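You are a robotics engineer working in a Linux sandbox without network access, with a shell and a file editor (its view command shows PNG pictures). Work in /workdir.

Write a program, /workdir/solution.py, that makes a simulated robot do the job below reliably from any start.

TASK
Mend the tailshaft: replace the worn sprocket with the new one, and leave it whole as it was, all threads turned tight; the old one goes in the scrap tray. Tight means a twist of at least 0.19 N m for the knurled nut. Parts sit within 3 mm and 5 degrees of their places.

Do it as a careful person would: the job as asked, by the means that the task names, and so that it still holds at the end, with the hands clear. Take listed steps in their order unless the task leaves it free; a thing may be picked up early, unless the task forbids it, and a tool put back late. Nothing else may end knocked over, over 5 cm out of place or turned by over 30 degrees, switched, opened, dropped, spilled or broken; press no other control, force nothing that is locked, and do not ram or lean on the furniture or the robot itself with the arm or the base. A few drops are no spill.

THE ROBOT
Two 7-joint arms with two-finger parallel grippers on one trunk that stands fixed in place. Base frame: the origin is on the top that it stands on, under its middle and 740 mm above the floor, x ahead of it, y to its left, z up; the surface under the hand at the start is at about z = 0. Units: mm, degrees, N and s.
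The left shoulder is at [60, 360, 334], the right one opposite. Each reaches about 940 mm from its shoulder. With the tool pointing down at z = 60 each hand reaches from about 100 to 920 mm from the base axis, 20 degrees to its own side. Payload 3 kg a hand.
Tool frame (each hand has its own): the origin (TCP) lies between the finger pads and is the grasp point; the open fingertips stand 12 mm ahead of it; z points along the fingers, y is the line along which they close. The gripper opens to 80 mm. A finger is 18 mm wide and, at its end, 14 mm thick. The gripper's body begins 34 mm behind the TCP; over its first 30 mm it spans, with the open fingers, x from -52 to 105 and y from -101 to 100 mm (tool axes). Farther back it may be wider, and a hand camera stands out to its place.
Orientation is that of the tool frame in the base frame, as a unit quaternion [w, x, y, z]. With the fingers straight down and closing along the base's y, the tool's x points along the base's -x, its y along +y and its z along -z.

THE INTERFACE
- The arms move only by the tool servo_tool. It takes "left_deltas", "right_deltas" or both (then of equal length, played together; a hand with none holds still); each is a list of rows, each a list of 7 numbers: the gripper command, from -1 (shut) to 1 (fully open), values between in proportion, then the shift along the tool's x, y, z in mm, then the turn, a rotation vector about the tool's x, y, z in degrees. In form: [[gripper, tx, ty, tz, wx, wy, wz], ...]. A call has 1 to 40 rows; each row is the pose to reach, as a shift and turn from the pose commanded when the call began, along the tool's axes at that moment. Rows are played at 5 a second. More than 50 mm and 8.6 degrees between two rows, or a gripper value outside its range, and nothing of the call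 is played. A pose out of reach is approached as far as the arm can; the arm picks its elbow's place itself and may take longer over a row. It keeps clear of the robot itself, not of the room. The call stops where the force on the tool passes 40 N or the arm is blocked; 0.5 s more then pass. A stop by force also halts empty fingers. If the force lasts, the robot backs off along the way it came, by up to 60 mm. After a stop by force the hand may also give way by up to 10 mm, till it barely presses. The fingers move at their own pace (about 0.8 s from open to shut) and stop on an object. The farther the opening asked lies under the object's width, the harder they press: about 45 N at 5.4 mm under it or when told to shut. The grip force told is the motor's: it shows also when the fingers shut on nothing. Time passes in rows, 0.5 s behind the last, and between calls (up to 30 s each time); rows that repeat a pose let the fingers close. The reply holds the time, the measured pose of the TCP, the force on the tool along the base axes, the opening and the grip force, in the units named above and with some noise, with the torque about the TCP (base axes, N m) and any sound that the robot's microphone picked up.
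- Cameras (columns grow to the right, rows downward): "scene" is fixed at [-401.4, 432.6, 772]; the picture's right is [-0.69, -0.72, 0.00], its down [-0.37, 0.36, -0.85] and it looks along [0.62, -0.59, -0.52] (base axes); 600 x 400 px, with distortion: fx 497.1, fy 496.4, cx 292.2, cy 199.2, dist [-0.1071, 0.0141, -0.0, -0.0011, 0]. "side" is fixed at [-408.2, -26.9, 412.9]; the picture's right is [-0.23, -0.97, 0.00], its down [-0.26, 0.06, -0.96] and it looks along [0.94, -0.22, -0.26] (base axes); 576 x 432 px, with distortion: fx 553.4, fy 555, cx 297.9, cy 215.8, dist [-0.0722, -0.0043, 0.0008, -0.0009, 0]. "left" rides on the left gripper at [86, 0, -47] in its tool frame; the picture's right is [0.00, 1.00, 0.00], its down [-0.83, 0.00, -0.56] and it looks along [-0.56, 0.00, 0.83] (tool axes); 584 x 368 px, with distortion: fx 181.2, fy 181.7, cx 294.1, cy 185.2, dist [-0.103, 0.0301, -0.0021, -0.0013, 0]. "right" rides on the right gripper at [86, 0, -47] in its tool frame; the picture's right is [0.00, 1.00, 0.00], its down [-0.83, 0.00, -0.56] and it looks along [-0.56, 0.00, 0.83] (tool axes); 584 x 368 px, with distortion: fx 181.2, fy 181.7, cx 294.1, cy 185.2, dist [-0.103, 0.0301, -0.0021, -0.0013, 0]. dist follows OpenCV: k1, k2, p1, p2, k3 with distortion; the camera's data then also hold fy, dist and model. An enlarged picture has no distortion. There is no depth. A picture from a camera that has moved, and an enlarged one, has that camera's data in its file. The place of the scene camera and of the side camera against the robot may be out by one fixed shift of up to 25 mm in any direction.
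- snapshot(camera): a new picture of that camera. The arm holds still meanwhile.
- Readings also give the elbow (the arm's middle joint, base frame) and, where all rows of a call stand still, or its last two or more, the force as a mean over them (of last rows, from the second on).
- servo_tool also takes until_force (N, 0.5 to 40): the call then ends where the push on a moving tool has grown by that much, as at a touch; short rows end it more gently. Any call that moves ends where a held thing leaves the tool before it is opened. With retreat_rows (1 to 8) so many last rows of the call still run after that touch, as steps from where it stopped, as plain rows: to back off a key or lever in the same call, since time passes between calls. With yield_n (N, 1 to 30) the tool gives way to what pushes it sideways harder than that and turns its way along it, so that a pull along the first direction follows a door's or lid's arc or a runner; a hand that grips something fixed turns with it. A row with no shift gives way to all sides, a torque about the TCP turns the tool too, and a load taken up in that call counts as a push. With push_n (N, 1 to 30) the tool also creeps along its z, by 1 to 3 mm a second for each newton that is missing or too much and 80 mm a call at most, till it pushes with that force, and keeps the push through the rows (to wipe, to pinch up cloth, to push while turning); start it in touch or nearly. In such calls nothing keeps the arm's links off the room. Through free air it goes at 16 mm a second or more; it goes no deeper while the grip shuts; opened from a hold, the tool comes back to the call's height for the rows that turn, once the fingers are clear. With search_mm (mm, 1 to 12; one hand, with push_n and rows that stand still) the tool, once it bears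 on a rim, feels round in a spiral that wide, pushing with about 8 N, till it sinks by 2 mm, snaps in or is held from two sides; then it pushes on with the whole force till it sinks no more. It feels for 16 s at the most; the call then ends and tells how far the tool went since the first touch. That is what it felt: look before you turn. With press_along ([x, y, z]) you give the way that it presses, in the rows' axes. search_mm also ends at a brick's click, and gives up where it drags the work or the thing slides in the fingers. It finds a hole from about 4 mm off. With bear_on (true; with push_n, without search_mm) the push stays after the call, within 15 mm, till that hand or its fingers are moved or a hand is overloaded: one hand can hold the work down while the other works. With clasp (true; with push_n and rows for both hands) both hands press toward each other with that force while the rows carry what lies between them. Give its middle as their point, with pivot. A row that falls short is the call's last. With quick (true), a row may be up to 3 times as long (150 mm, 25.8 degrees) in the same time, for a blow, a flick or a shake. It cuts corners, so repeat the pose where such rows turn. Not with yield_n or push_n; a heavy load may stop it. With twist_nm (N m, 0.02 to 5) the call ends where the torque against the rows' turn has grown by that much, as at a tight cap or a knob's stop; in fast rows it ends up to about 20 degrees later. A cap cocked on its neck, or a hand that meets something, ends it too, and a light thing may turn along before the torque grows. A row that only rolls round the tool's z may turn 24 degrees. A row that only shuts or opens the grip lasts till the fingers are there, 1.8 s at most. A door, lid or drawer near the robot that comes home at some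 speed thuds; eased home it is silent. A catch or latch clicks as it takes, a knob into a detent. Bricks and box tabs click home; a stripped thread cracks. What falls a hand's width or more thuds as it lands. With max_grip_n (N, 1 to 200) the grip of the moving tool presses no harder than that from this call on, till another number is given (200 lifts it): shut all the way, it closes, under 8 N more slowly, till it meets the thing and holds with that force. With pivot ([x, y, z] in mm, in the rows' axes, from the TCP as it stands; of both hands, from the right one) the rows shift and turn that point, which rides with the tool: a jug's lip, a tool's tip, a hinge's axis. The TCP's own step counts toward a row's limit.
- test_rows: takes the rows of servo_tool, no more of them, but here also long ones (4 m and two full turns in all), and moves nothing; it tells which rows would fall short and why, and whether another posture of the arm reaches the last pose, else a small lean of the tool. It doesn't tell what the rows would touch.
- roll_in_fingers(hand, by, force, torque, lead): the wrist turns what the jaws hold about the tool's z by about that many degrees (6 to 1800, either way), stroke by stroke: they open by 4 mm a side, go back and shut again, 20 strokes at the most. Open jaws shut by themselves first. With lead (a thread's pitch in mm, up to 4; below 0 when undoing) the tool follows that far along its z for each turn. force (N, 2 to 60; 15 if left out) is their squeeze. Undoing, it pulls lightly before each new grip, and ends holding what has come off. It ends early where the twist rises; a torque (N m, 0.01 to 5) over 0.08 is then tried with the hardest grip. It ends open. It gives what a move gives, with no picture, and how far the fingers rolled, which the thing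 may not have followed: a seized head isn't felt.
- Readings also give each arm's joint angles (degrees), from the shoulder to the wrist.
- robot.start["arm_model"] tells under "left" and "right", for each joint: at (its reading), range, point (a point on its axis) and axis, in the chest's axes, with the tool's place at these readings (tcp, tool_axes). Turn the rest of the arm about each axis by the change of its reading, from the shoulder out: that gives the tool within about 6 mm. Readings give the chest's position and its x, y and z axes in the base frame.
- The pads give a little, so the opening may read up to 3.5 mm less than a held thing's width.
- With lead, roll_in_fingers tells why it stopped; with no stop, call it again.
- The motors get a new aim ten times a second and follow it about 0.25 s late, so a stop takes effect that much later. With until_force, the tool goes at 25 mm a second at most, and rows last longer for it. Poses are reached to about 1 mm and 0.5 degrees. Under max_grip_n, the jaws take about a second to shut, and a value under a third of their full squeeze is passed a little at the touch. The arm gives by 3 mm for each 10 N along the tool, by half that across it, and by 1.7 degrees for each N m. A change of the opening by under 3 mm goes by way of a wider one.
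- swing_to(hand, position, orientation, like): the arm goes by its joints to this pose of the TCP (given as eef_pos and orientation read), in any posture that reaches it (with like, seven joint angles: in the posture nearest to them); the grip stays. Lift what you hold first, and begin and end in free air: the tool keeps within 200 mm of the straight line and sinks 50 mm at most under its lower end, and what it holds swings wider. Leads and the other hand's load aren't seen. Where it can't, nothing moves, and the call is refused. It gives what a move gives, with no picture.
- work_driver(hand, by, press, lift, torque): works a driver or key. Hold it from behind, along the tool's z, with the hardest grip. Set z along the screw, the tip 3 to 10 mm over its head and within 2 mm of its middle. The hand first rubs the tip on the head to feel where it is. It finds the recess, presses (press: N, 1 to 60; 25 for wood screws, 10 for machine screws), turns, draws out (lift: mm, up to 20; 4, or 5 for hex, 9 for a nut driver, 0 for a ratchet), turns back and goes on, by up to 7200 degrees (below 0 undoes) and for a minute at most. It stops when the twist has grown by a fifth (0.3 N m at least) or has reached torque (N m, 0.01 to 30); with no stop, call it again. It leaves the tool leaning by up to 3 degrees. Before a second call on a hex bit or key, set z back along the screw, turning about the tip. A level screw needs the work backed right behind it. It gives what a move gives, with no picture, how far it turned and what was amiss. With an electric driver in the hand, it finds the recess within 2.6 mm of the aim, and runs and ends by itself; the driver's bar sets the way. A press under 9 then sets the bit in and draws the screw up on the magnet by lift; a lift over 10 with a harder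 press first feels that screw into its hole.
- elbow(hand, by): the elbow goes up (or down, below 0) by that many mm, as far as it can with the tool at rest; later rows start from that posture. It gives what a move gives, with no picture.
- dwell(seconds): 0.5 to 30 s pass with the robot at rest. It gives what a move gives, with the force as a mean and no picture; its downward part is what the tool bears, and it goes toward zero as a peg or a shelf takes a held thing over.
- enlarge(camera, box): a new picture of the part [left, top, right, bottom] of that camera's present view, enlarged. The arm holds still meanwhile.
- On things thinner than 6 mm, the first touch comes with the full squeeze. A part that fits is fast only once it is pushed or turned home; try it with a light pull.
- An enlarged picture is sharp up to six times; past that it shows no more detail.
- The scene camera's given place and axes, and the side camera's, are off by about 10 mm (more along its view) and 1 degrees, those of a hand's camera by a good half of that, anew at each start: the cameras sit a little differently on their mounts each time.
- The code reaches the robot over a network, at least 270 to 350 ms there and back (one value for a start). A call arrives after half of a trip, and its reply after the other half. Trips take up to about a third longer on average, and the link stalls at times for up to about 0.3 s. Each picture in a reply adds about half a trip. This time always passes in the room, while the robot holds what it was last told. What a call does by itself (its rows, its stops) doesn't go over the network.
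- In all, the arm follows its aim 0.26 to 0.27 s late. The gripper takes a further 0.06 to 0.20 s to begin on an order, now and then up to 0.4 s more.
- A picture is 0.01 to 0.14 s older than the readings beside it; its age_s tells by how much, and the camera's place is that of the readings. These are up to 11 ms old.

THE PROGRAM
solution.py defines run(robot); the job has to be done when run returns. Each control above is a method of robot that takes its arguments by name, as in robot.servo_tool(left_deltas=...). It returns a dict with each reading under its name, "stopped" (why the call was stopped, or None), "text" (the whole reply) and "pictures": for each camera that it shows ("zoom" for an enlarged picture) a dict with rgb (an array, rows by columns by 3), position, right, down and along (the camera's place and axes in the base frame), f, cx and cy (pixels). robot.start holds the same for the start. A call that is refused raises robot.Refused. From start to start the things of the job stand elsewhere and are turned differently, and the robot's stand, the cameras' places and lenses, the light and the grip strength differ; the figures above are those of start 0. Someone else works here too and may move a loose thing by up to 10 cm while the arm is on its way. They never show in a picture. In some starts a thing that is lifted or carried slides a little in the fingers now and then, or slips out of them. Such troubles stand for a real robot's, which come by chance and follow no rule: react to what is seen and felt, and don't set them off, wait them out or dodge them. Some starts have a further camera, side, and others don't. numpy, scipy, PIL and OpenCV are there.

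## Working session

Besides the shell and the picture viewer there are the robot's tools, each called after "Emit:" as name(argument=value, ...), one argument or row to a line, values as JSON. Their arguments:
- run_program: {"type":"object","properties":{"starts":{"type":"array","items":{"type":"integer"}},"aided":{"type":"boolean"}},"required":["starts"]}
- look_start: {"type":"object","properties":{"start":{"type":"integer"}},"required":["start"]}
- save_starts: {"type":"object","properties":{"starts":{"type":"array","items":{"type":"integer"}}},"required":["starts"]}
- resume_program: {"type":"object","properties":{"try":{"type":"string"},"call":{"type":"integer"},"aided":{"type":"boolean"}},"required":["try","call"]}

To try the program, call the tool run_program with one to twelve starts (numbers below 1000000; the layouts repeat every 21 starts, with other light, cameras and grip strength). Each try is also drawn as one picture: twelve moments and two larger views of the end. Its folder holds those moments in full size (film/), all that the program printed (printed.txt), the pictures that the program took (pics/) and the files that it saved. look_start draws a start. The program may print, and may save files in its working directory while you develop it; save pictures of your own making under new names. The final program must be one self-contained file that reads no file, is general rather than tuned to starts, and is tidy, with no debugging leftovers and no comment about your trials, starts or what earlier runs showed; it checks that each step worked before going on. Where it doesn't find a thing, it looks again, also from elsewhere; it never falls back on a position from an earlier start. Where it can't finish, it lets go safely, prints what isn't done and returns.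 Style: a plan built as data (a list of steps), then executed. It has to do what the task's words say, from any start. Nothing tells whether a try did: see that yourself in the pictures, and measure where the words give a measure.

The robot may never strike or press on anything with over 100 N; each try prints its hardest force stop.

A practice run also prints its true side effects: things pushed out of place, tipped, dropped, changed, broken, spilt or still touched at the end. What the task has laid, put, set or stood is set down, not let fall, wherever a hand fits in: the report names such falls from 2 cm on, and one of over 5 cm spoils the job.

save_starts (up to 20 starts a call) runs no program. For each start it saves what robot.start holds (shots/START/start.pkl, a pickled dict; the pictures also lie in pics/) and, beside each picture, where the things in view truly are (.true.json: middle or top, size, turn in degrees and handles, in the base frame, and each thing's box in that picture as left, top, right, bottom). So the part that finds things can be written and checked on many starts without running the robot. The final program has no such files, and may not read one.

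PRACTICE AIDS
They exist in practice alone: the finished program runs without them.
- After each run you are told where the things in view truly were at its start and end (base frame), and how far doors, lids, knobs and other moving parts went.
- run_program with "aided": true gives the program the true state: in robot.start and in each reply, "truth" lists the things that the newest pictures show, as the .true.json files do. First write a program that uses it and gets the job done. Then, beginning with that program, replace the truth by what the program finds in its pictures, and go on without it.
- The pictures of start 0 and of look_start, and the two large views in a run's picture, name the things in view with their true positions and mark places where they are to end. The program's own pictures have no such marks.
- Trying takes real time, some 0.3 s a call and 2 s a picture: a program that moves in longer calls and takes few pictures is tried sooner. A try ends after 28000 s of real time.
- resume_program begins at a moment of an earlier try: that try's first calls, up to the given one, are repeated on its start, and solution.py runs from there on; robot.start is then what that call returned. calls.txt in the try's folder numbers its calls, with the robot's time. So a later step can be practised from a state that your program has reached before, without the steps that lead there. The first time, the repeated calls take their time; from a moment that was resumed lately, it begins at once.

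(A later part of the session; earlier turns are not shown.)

View /workdir/runs/017_start5/film.png

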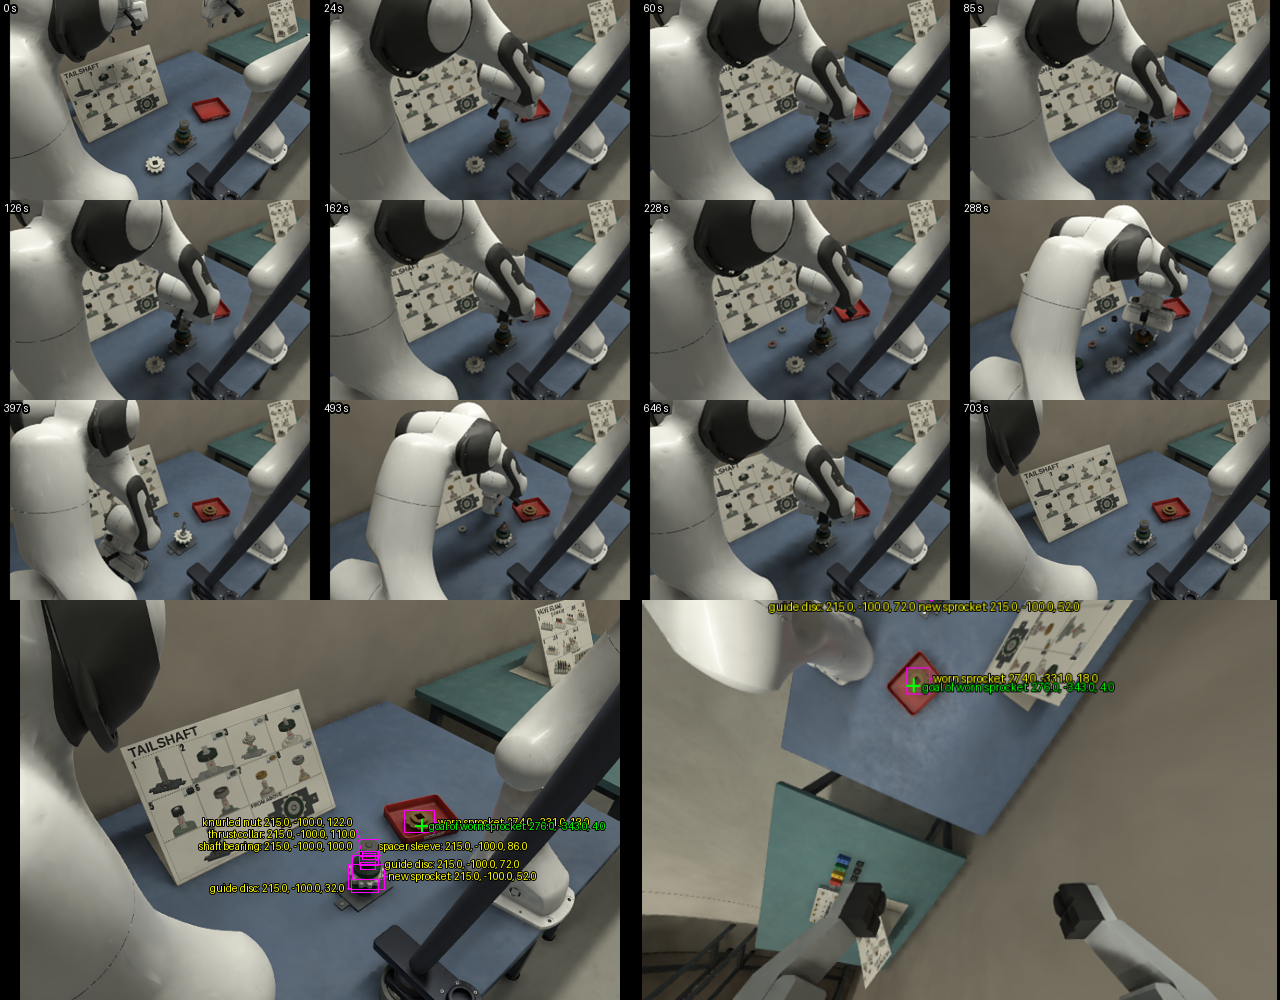

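```bash
cd /workdir; cp runs/017_start5/log.pkl data/full_17.pkl; ls runs/017_start5; cut -c1-210 runs/017_start5/log.txt | head -175
```

```text
calls.txt
film
film.png
log.pkl
log.txt
pics
printed.txt
solution.py
   0.0 ===== find the things
   0.0 approach left [290.0 190.0 440.0 160.0 34.0] rise 0 cost 3
   2.1   #1 swing_to l  [290.0 189.6 440.2 160.3 33.7] w 79.8 F [0.1 -0.4 -0.5] q [33, -27, -2, 128, 6, 112, 13]  
   2.1   #2 snapshot l  pic 0  
   2.1 approach right [290.0 -190.0 440.0 -180.0 34.0] rise 0 cost 3
   4.7   #3 swing_to r  [289.8 -189.2 440.0 179.9 33.8] w 80.1 F [0.0 0.6 0.7] q [22, -30, 2, 131, 15, 110, 25]  
   4.7   #4 snapshot r  pic 1  
   4.7     sightings leaflet 4 views ['[545.0 -5.0 0.0 267.4] 0.69', '[653.5 86.0 0.0 172.3] 0.57', '[620.0 -101.0 0.0 163.1] 0.56', '[665.0 -7.0 0.0 193.6] 0.56'] 
   4.7     sightings scrap tray 4 views ['[273.5 -332.5 0.0 70.0] 0.88', '[267.8 -348.5 0.0 71.2] 0.70', '[261.5 -330.5 0.0 74.9] 0.64', '[279.8 -313.2 0.0 70.7] 0.59'] 
   4.7     sightings tailshaft 4 views ['[207.9 -92.5 0.0 0.0] 1.01', '[212.0 -85.5 0.0 0.0] 0.96', '[203.5 -100.5 0.0 0.0] 0.85', '[217.0 -75.5 0.0 0.0] 0.69'] true [215.0, -100.0, 122.0] yaw -90.0 tilt 0
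   4.7   #5 enlarge r  pic 2  cpu 1.2
   4.7     match knurled nut from [207.9 -92.5 114.5 0.0] -> [216.6 -89.2 117.9 0.0] q 0.83 true [215.0, -100.0, 122.0] yaw -90.0 tilt 0
   4.7     sightings new sprocket 4 views ['[194.5 61.5 0.0 0.0] 1.37', '[193.2 64.5 0.0 0.0] 1.37', '[200.9 55.8 0.0 0.0] 1.27', '[196.2 55.5 0.0 0.0] 1.20'] true [200.0, 51.0, 14.0] yaw -117.0 tilt 0
   4.7   #6 enlarge l  pic 3  
   4.7     match new sprocket from [194.5 61.5 0.0 0.0] -> [197.8 60.8 27.1 -26.4] q 0.61 true [200.0, 51.0, 14.0] yaw -117.0 tilt 0
   4.7 ===== measure the shaft
   4.7 calibrate ('left', 'knurled nut')
   4.7 approach left [216.4 -88.3 250.0 120.0 30.0] rise 0 cost 3
  12.3   #7 swing_to r  [425.8 -412.0 666.7 119.5 7.5] w 80.1 F [0.3 -0.4 0.0] q [3, -23, -11, 91, 5, 112, 55]  cpu 2.2
  14.4   #8 swing_to l  [216.0 -88.1 250.1 120.0 30.1] w 79.8 F [0.1 -0.6 -0.2] q [69, 11, 0, 115, 4, 84, 7]  
  15.8   #9 dwell l seconds=0.5 [216.5 -88.2 250.2 120.2 29.9] w 79.8 F [-0.1 -0.5 0.5]  
  15.8   #10 enlarge l  pic 4  
  15.8     match knurled nut from [216.4 -88.3 114.5 0.0] -> [215.8 -95.6 116.2 0.0] q 0.67 true [215.0, -100.0, 122.0] yaw -90.0 tilt 0
  15.8     mount [0.0, 0.0, -0.0, -0.0, 0.0, -0.0] [216.05, -96.0] miss 0.00
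  15.8 approach left [216.1 -96.0 175.0 105.0 45.0] rise 0 cost 1
  18.0   #11 swing_to l  [216.6 -96.0 175.3 105.0 45.1] w 79.8 F [-0.4 1.2 0.1] q [70, 28, 3, 103, -3, 94, -1]  
  19.4   #12 dwell l seconds=0.5 [216.5 -96.0 175.4 105.2 45.0] w 79.8 F [-0.9 -0.3 0.7]  
  19.4   #13 enlarge l  pic 5  
  19.4     match knurled nut from [216.1 -96.0 114.5 0.0] -> [218.1 -97.3 119.6 0.0] q 0.67 true [215.0, -100.0, 122.0] yaw -90.0 tilt 0
  19.4     mount [-5.2, 3.87, 3.22, -0.52, -0.05, 0.07] [214.08, -103.28] miss 0.05
  19.4 approach left [214.1 -103.3 175.0 105.0 0.0] rise 0 cost 4
  22.4   #14 swing_to l  [213.8 -103.3 175.4 104.9 0.2] w 79.8 F [0.3 0.0 0.0] q [59, 4, 12, 139, -2, 37, -2]  
  23.8   #15 dwell l seconds=0.5 [213.8 -103.3 175.2 104.9 0.3] w 79.8 F [0.2 -0.2 1.0]  
  23.8   #16 enlarge l  pic 6  
  23.8     match knurled nut from [214.1 -103.3 114.5 0.0] -> [217.1 -94.9 114.5 0.0] q 0.69 true [215.0, -100.0, 122.0] yaw -90.0 tilt 0
  23.8     mount [-3.4, 5.85, 5.23, -0.32, -0.27, 0.33] [215.24, -103.53] miss 0.07
  23.8 approach left [215.2 -103.5 175.0 315.0 0.0] rise 0 cost 10
  29.1   #17 swing_to l  [215.0 -103.6 174.7 -45.0 0.1] w 79.8 F [-0.3 -0.1 0.1] q [49, 5, 23, 139, -3, 36, -152]  
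  30.4   #18 dwell l seconds=0.5 [214.9 -103.6 174.7 -45.0 0.1] w 79.8 F [-0.3 -0.5 0.2]  
  30.4   #19 enlarge l  pic 7  
  30.4     match knurled nut from [215.2 -103.5 114.5 0.0] -> [216.9 -105.7 114.5 0.0] q 0.51 true [215.0, -100.0, 122.0] yaw -90.0 tilt 0
  30.4     mount [-2.85, 3.85, 7.85, -0.35, 0.1, 0.48] [215.6, -100.45] miss 0.12
  30.4 approach left [215.6 -100.5 175.0 315.0 45.0] rise 0 cost 12
  35.0   #20 swing_to l  [215.7 -100.6 175.4 -44.9 45.0] w 79.8 F [-0.6 -0.2 0.5] q [94, 2, -24, 145, -118, 19, -41]  
  36.4   #21 dwell l seconds=0.5 [215.7 -100.6 175.5 -44.9 45.0] w 79.8 F [0.0 -0.3 0.6]  
  36.4   #22 enlarge l  pic 8  
  36.4     match knurled nut from [215.6 -100.5 114.5 0.0] -> [215.2 -104.1 119.8 0.0] q 0.76 true [215.0, -100.0, 122.0] yaw -90.0 tilt 0
  36.4     mount [-2.87, 3.95, 8.23, -0.31, 0.1, 0.36] [215.59, -100.34] miss 0.17
  36.4 approach left [215.6 -100.3 260.0 330.0 34.0] rise 0 cost 6
  39.5   #23 swing_to l  [215.4 -99.9 260.0 -30.1 34.2] w 79.8 F [0.1 0.5 0.5] q [74, -11, -1, 148, -57, 28, -89]  
  39.5   #24 enlarge l  pic 9  
  39.5     match tailshaft from [215.6 -100.3 0.0 0.0] -> [215.6 -98.8 -7.6 90.0] q 0.52 true [215.0, -100.0, 122.0] yaw -90.0 tilt 0
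  39.5 ===== take the knurled nut off
  39.5 unscrew ()
  39.5 approach left [215.6 -100.3 128.0 30.0 0.0] rise 32 cost 31
  42.8   #25 swing_to l  [215.8 -100.4 159.2 30.0 0.1] w 79.8 F [0.1 1.1 0.4] q [63, 6, 8, 140, -2, 34, -77]  
  42.8   #26 test_rows l deltas=1   
  44.7   #27 servo_tool l deltas=1 [215.7 -100.4 159.3 29.9 0.2] w 48.2 F [-0.3 0.1 0.9]  
  46.9   #28 servo_tool l deltas=4 until_force=5 [215.8 -100.5 127.4 29.9 0.2] w 48.2 F [0.5 0.2 -1.0]  
  47.9   #29 servo_tool l deltas=1 [215.8 -100.6 127.7 29.9 0.2] w 48.2 F [-0.3 0.4 0.5]  
  49.8   #30 servo_tool l deltas=5 [215.9 -100.2 127.6 -54.4 0.2] w 48.2 F [0.3 0.4 0.3]  
  51.3   #31 servo_tool l deltas=1 max_grip_n=45 [215.3 -100.5 128.1 -53.9 0.2] w 35.2 F [-1.0 -1.0 0.4]  
  54.0   #32 servo_tool l deltas=9 [215.0 -100.2 129.1 114.1 -0.0] w 34.4 F [-1.0 -0.8 -0.6]  
  55.3   #33 servo_tool l deltas=1 [215.1 -100.2 129.1 114.1 -0.0] w 48.4 F [0.0 0.0 0.8]  
  58.0   #34 servo_tool l deltas=9 [215.9 -100.9 128.5 -54.4 0.2] w 48.4 F [-1.4 -0.2 0.0]  
  59.8   #35 servo_tool l deltas=1 max_grip_n=45 [215.7 -101.0 128.6 -53.9 0.2] w 35.5 F [-0.2 -0.3 0.0]  
  62.8   #36 servo_tool l deltas=9 [214.6 -99.2 129.5 114.4 0.2] w 35.5 F [-3.1 7.9 1.7]  
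  65.0   #37 servo_tool l deltas=1 [214.6 -99.1 129.4 114.5 0.2] w 48.5 F [0.2 0.1 1.0]  
  67.6   #38 servo_tool l deltas=9 [215.8 -100.7 129.9 -54.5 0.1] w 48.5 F [0.4 0.0 -0.5]  
  69.6   #39 servo_tool l deltas=1 max_grip_n=30.0 [215.7 -100.8 129.7 -54.1 -0.1] w 35.3 F [-0.7 -0.5 0.4]  
  72.3   #40 servo_tool l deltas=9 [214.5 -99.1 130.8 114.3 0.3] w 35.3 F [-3.6 7.5 4.6]  
  74.0   #41 servo_tool l deltas=1 [214.5 -99.1 130.8 114.5 0.1] w 47.9 F [0.9 -0.5 -1.4]  
  76.7   #42 servo_tool l deltas=9 [215.5 -100.2 131.2 -54.3 0.1] w 47.9 F [-0.1 0.3 0.4]  
  78.2   #43 servo_tool l deltas=1 max_grip_n=30.0 [215.2 -100.4 131.2 -54.3 0.1] w 34.9 F [-2.2 -2.8 -0.9]  
  80.8   #44 servo_tool l deltas=9 [215.0 -99.7 132.1 114.5 0.1] w 34.9 F [-3.4 3.5 2.8]  
  82.7   #45 servo_tool l deltas=1 [215.0 -99.7 132.1 114.6 0.1] w 48.1 F [0.4 -0.4 0.3]  
  85.5   #46 servo_tool l deltas=9 [215.8 -100.1 131.5 -54.4 0.0] w 48.1 F [-0.4 0.2 0.1]  
  87.4   #47 servo_tool l deltas=1 max_grip_n=30.0 [215.3 -100.5 131.6 -54.0 0.1] w 35.4 F [-2.8 -2.1 0.4]  
  90.0   #48 servo_tool l deltas=9 [214.5 -99.4 132.5 114.3 0.2] w 35.4 F [-4.2 3.1 3.2]  
  91.7   #49 servo_tool l deltas=1 [214.5 -99.4 132.5 114.5 0.0] w 48.8 F [-0.4 0.4 -0.5]  
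  94.4   #50 servo_tool l deltas=9 [215.3 -100.5 132.3 -54.5 -0.1] w 48.8 F [-0.4 0.6 0.5]  
  96.2   #51 servo_tool l deltas=1 max_grip_n=30.0 [215.3 -100.5 132.2 -54.1 -0.1] w 34.5 F [0.0 0.5 0.8]  
  98.9   #52 servo_tool l deltas=9 [214.8 -99.8 132.9 114.2 0.2] w 34.3 F [-2.7 3.5 2.9]  
 100.6   #53 servo_tool l deltas=1 [214.8 -99.8 132.9 114.4 0.1] w 47.5 F [0.4 0.5 -0.3]  
 103.3   #54 servo_tool l deltas=9 [215.4 -100.1 132.5 -54.3 -0.1] w 47.5 F [1.0 -0.6 -1.0]  
 105.1   #55 servo_tool l deltas=1 max_grip_n=30.0 [215.1 -100.3 132.5 -53.9 -0.0] w 35.5 F [-1.0 0.4 0.7]  
 107.8   #56 servo_tool l deltas=9 [215.0 -100.0 133.3 114.4 0.0] w 35.5 F [-2.3 3.4 1.6]  
 109.7   #57 servo_tool l deltas=1 [215.8 -100.5 133.3 113.8 -0.0] w 48.5 F [-0.3 -0.1 -0.4]  
 112.4   #58 servo_tool l deltas=9 [215.5 -100.6 133.6 -54.6 0.2] w 48.5 F [-0.3 -0.3 -0.3]  
 114.5   #59 servo_tool l deltas=1 max_grip_n=30.0 [215.5 -100.6 133.6 -54.3 0.2] w 35.3 F [1.1 0.2 0.6]  
 117.2   #60 servo_tool l deltas=9 [215.1 -99.5 134.3 114.3 -0.0] w 35.3 F [-3.7 2.8 0.9]  
 118.9   #61 servo_tool l deltas=1 [215.1 -99.6 134.3 114.5 0.1] w 48.2 F [-0.4 -0.1 0.4]  
 121.6   #62 servo_tool l deltas=9 [215.6 -99.9 134.0 -54.6 0.3] w 48.2 F [-0.3 0.0 0.6]  
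 123.6   #63 servo_tool l deltas=1 max_grip_n=30.0 [215.2 -100.0 134.2 -54.1 0.3] w 35.0 F [-1.2 -1.5 -0.1]  
 126.2   #64 servo_tool l deltas=9 [215.0 -99.9 135.1 114.2 0.2] w 35.0 F [-1.2 4.7 1.8]  
 127.9   #65 servo_tool l deltas=1 [215.0 -99.9 135.1 114.4 0.3] w 47.9 F [-0.4 -0.8 -0.1]  
 130.6   #66 servo_tool l deltas=9 [215.1 -99.9 136.0 -54.6 0.1] w 47.9 F [1.5 -0.2 0.2]  
 132.6   #67 servo_tool l deltas=1 max_grip_n=30.0 [214.9 -100.0 136.0 -54.3 0.2] w 35.5 F [0.0 0.2 -0.3]  
 135.3   #68 servo_tool l deltas=9 [215.0 -100.0 136.9 114.4 0.1] w 35.5 F [-0.6 1.7 2.5]  
 136.6   #69 servo_tool l deltas=1 [215.1 -99.9 135.8 114.0 0.1] w 47.4 F [0.3 -0.3 -0.8]  
 139.3   #70 servo_tool l deltas=9 [215.5 -101.0 136.6 -54.4 0.1] w 47.4 F [0.2 0.5 -0.3]  
 140.8   #71 servo_tool l deltas=1 max_grip_n=30.0 [215.6 -100.7 136.4 -54.0 0.1] w 34.9 F [1.4 0.3 -0.2]  
 143.4   #72 servo_tool l deltas=9 [215.0 -99.9 137.5 114.2 0.1] w 34.4 F [-1.7 3.8 3.4]  
 145.2   #73 servo_tool l deltas=1 [215.0 -99.9 137.4 114.4 0.1] w 48.4 F [-0.8 -0.1 -1.0]  
 147.9   #74 servo_tool l deltas=9 [215.4 -100.4 136.8 -54.3 0.0] w 48.4 F [1.2 -0.9 0.7]  
 149.4   #75 servo_tool l deltas=1 max_grip_n=30.0 [215.2 -100.4 136.9 -53.9 -0.0] w 35.3 F [-0.1 0.0 1.2]  
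 152.1   #76 servo_tool l deltas=9 [215.1 -99.7 137.7 113.9 -0.0] w 35.3 F [-3.6 3.5 3.4]  
 153.4   #77 servo_tool l deltas=1 until_force=4 [215.1 -99.7 137.7 113.8 0.1] w 35.3 F [-2.9 3.4 1.1] STOP stopped in row 1 (left hand): touch 
 154.5   #78 servo_tool l deltas=1 until_force=20 [215.1 -99.7 137.7 113.8 0.1] w 35.3 F [-3.1 3.3 1.3]  
 156.8   #79 servo_tool l deltas=1 [215.1 -99.7 137.7 113.8 0.0] w 48.0 F [-0.9 -0.2 0.0]  
 159.5   #80 servo_tool l deltas=9 [216.0 -100.5 137.7 -54.3 0.2] w 48.0 F [0.4 0.0 0.2]  
 161.5   #81 servo_tool l deltas=1 max_grip_n=30.0 [215.5 -100.9 138.4 -54.0 0.2] w 35.2 F [-0.2 0.2 0.4]  
 164.2   #82 servo_tool l deltas=9 [214.6 -99.6 139.2 114.5 0.2] w 35.2 F [-2.6 3.8 3.8]  
 165.2   #83 servo_tool l deltas=1 until_force=4 [215.3 -99.6 141.5 114.3 0.2] w 35.2 F [-2.7 1.2 -0.9]  
 166.8   #84 servo_tool l deltas=2 until_force=15 [215.0 -99.6 160.8 114.2 0.1] w 35.2 F [0.0 1.1 -0.6]  
 166.8 set_down ('bench',)
 166.8 approach left [380.0 -20.0 13.5 165.0 0.0] rise 40 cost 2
 168.9   #85 swing_to l  [380.6 -19.5 133.3 165.3 -0.2] w 35.2 F [-0.4 -0.1 -1.8] q [48, 11, 2, 138, -1, 30, 36]  
 170.3   #86 swing_to l  [380.2 -20.2 54.2 165.1 -0.2] w 35.2 F [-0.3 0.5 -1.0] q [51, 23, -1, 137, 1, 20, 34]  
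 170.3   #87 test_rows l deltas=1   
 173.6   #88 servo_tool l deltas=5 until_force=3 [378.9 -19.1 13.9 165.1 -0.2] w 35.2 F [0.1 0.9 0.3] STOP stopped in row 5 (left hand): touch 
 174.9   #89 servo_tool l deltas=1 [378.9 -19.1 13.8 165.1 -0.2] w 52.2 F [0.2 0.5 0.0]  
 177.4   #90 servo_tool l deltas=4 until_force=10 [380.2 -20.1 53.2 165.1 -0.2] w 52.2 F [-0.6 -0.5 0.6]  
 177.4 ===== take the thrust collar off
 177.4 pick thrust collar left tilt 0 w 26.0 pose [215.6 -100.3 119.5 135.0 0.0] cost 1
 177.4 approach left [215.6 -100.3 119.5 135.0 0.0] rise 40 cost 1
 179.0   #91 swing_to l  [380.6 -20.4 133.0 165.1 -0.2] w 52.2 F [-0.9 -0.3 -1.1] q [51, 11, -1, 138, 0, 30, 35]  
 181.2   #92 swing_to l  [215.6 -100.1 159.5 135.0 0.1] w 52.2 F [0.0 0.4 -0.2] q [60, 6, 11, 140, -2, 34, 28]  
 181.2   #93 test_rows l deltas=1   
 183.7   #94 servo_tool l deltas=1 [215.6 -100.0 159.4 135.0 0.1] w 41.8 F [-0.1 -0.9 -0.2]  
 186.4   #95 servo_tool l deltas=6 until_force=5 [214.9 -100.0 119.0 135.0 0.2] w 41.8 F [-0.4 -0.1 0.1]  
 188.0   #96 servo_tool l deltas=1 max_grip_n=30.0 [214.8 -100.0 118.9 135.0 0.1] w 25.1 F [-0.1 0.9 1.5]  
 190.5   #97 servo_tool l deltas=4 until_force=15 [215.3 -100.2 158.9 135.0 0.1] w 25.1 F [1.1 0.2 -0.1]  
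 190.5 set_down ('bench',)
 190.5 approach left [360.0 -200.0 13.5 195.0 0.0] rise 40 cost 4
 192.9   #98 swing_to l  [359.9 -199.8 133.7 -165.2 0.0] w 25.1 F [0.3 -0.3 -0.3] q [62, 29, -1, 108, 0, 42, 76]  
 194.2   #99 swing_to l  [360.0 -199.9 53.6 -165.3 0.0] w 25.1 F [-1.0 0.0 -1.6] q [62, 38, 0, 107, 0, 34, 76]  
 194.2   #100 test_rows l deltas=1   
 197.6   #101 servo_tool l deltas=5 until_force=3 [360.4 -200.6 13.0 -165.3 0.0] w 25.1 F [0.3 0.2 0.7] STOP stopped in row 5 (left hand): touch 
 198.9   #102 servo_tool l deltas=1 [360.3 -199.4 12.5 -165.3 0.0] w 42.2 F [-1.3 0.6 0.3]  
 201.4   #103 servo_tool l deltas=5 until_force=10 [359.4 -199.5 53.7 -165.3 0.0] w 42.2 F [0.5 -0.5 0.0]  
 201.4 ===== take the shaft bearing off
 201.4 pick shaft bearing left tilt 0 w 35.0 pose [215.6 -100.3 107.5 195.0 0.0] cost 2
 201.4 approach left [215.6 -100.3 107.5 195.0 0.0] rise 52 cost 2
 202.8   #104 swing_to l  [359.1 -199.9 93.2 -165.3 0.0] w 42.2 F [-0.2 0.4 -0.3] q [62, 34, 0, 108, 0, 38, 76]  
 204.8   #105 swing_to l  [215.4 -100.3 159.9 -165.3 0.0] w 42.2 F [0.1 0.0 0.0] q [73, 6, -1, 140, 0, 34, 86]  
 204.8   #106 test_rows l deltas=2   
 206.6   #107 servo_tool l deltas=1 [215.6 -100.4 159.7 -165.2 0.1] w 51.0 F [0.6 -0.5 0.1]  
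 209.8   #108 servo_tool l deltas=7 until_force=5 [215.7 -100.7 107.5 -165.3 0.1] w 51.0 F [0.2 -0.7 -0.7]  
 211.7   #109 servo_tool l deltas=1 max_grip_n=30.0 [215.7 -100.4 107.2 -165.3 0.1] w 33.2 F [0.6 -0.6 0.8]  
 214.6   #110 servo_tool l deltas=6 until_force=15 [215.7 -99.4 159.3 -165.2 0.1] w 33.2 F [-0.1 -0.3 -0.5]  
 214.6 set_down ('bench',)
 214.6 approach left [340.0 60.0 13.5 225.0 0.0] rise 40 cost 5
 216.0   #111 swing_to l  [215.6 -99.4 198.3 -165.3 0.1] w 33.2 F [0.1 0.2 -0.5] q [71, 1, 0, 139, 0, 40, 86]  
 217.8   #112 swing_to l  [340.1 60.0 53.4 -135.1 -0.1] w 33.2 F [-0.3 -0.7 -0.4] q [49, 15, -2, 153, 2, 13, 91]  
 217.8   #113 test_rows l deltas=1   
 221.0   #114 servo_tool l deltas=5 until_force=3 [339.7 60.6 13.3 -135.2 -0.1] w 33.2 F [0.3 0.3 0.4] STOP stopped in row 5 (left hand): touch 
 222.3   #115 servo_tool l deltas=1 [339.7 60.6 13.3 -135.2 -0.1] w 51.3 F [0.5 0.2 1.2]  
 224.8   #116 servo_tool l deltas=5 until_force=10 [340.0 60.6 53.0 -135.2 -0.1] w 51.3 F [0.2 -0.2 -0.6]  
 224.8 ===== take the spacer sleeve off
 224.8 pick spacer sleeve left tilt 0 w 28.0 pose [215.6 -100.3 98.5 195.0 0.0] cost 1
 224.8 approach left [215.6 -100.3 98.5 195.0 0.0] rise 68 cost 1
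 226.6   #117 swing_to l  [215.4 -100.4 166.4 -164.9 -0.2] w 51.3 F [0.6 0.7 -0.3] q [61, 5, 10, 140, -2, 35, 88]  
 226.6   #118 test_rows l deltas=2   
 228.2   #119 servo_tool l deltas=1 [215.3 -100.4 166.4 -164.8 -0.1] w 44.4 F [-0.9 0.1 -0.2]  
 232.0   #120 servo_tool l deltas=8 until_force=5 [214.9 -99.7 98.5 -164.9 -0.1] w 44.4 F [-0.4 -0.4 -0.5]  
 234.0   #121 servo_tool l deltas=1 max_grip_n=30.0 [214.9 -99.7 98.8 -164.8 -0.1] w 26.1 F [-0.1 0.1 0.3]  
 237.7   #122 servo_tool l deltas=7 until_force=15 [216.0 -100.4 166.1 -164.8 -0.1] w 26.1 F [-0.4 0.0 -1.4]  
 237.7 set_down ('bench',)
 237.7 approach left [400.0 -100.0 20.5 180.0 0.0] rise 40 cost 12
 239.7   #123 swing_to l  [400.7 -100.0 140.1 -179.8 0.0] w 26.1 F [0.4 -0.2 0.0] q [51, 20, 2, 123, -1, 37, 54]  
 241.0   #124 swing_to l  [400.2 -100.2 60.3 -179.8 0.0] w 26.1 F [-0.2 0.2 -0.3] q [51, 30, 2, 122, -2, 28, 55]  
 241.0   #125 test_rows l deltas=1   
 244.1   #126 servo_tool l deltas=5 until_force=3 [399.8 -101.5 20.5 -179.8 0.0] w 25.9 F [0.4 0.4 0.6] STOP stopped in row 5 (left hand): touch 
 245.4   #127 servo_tool l deltas=1 [399.8 -101.5 20.4 -179.8 0.0] w 43.7 F [-0.6 0.2 -0.9]  
```

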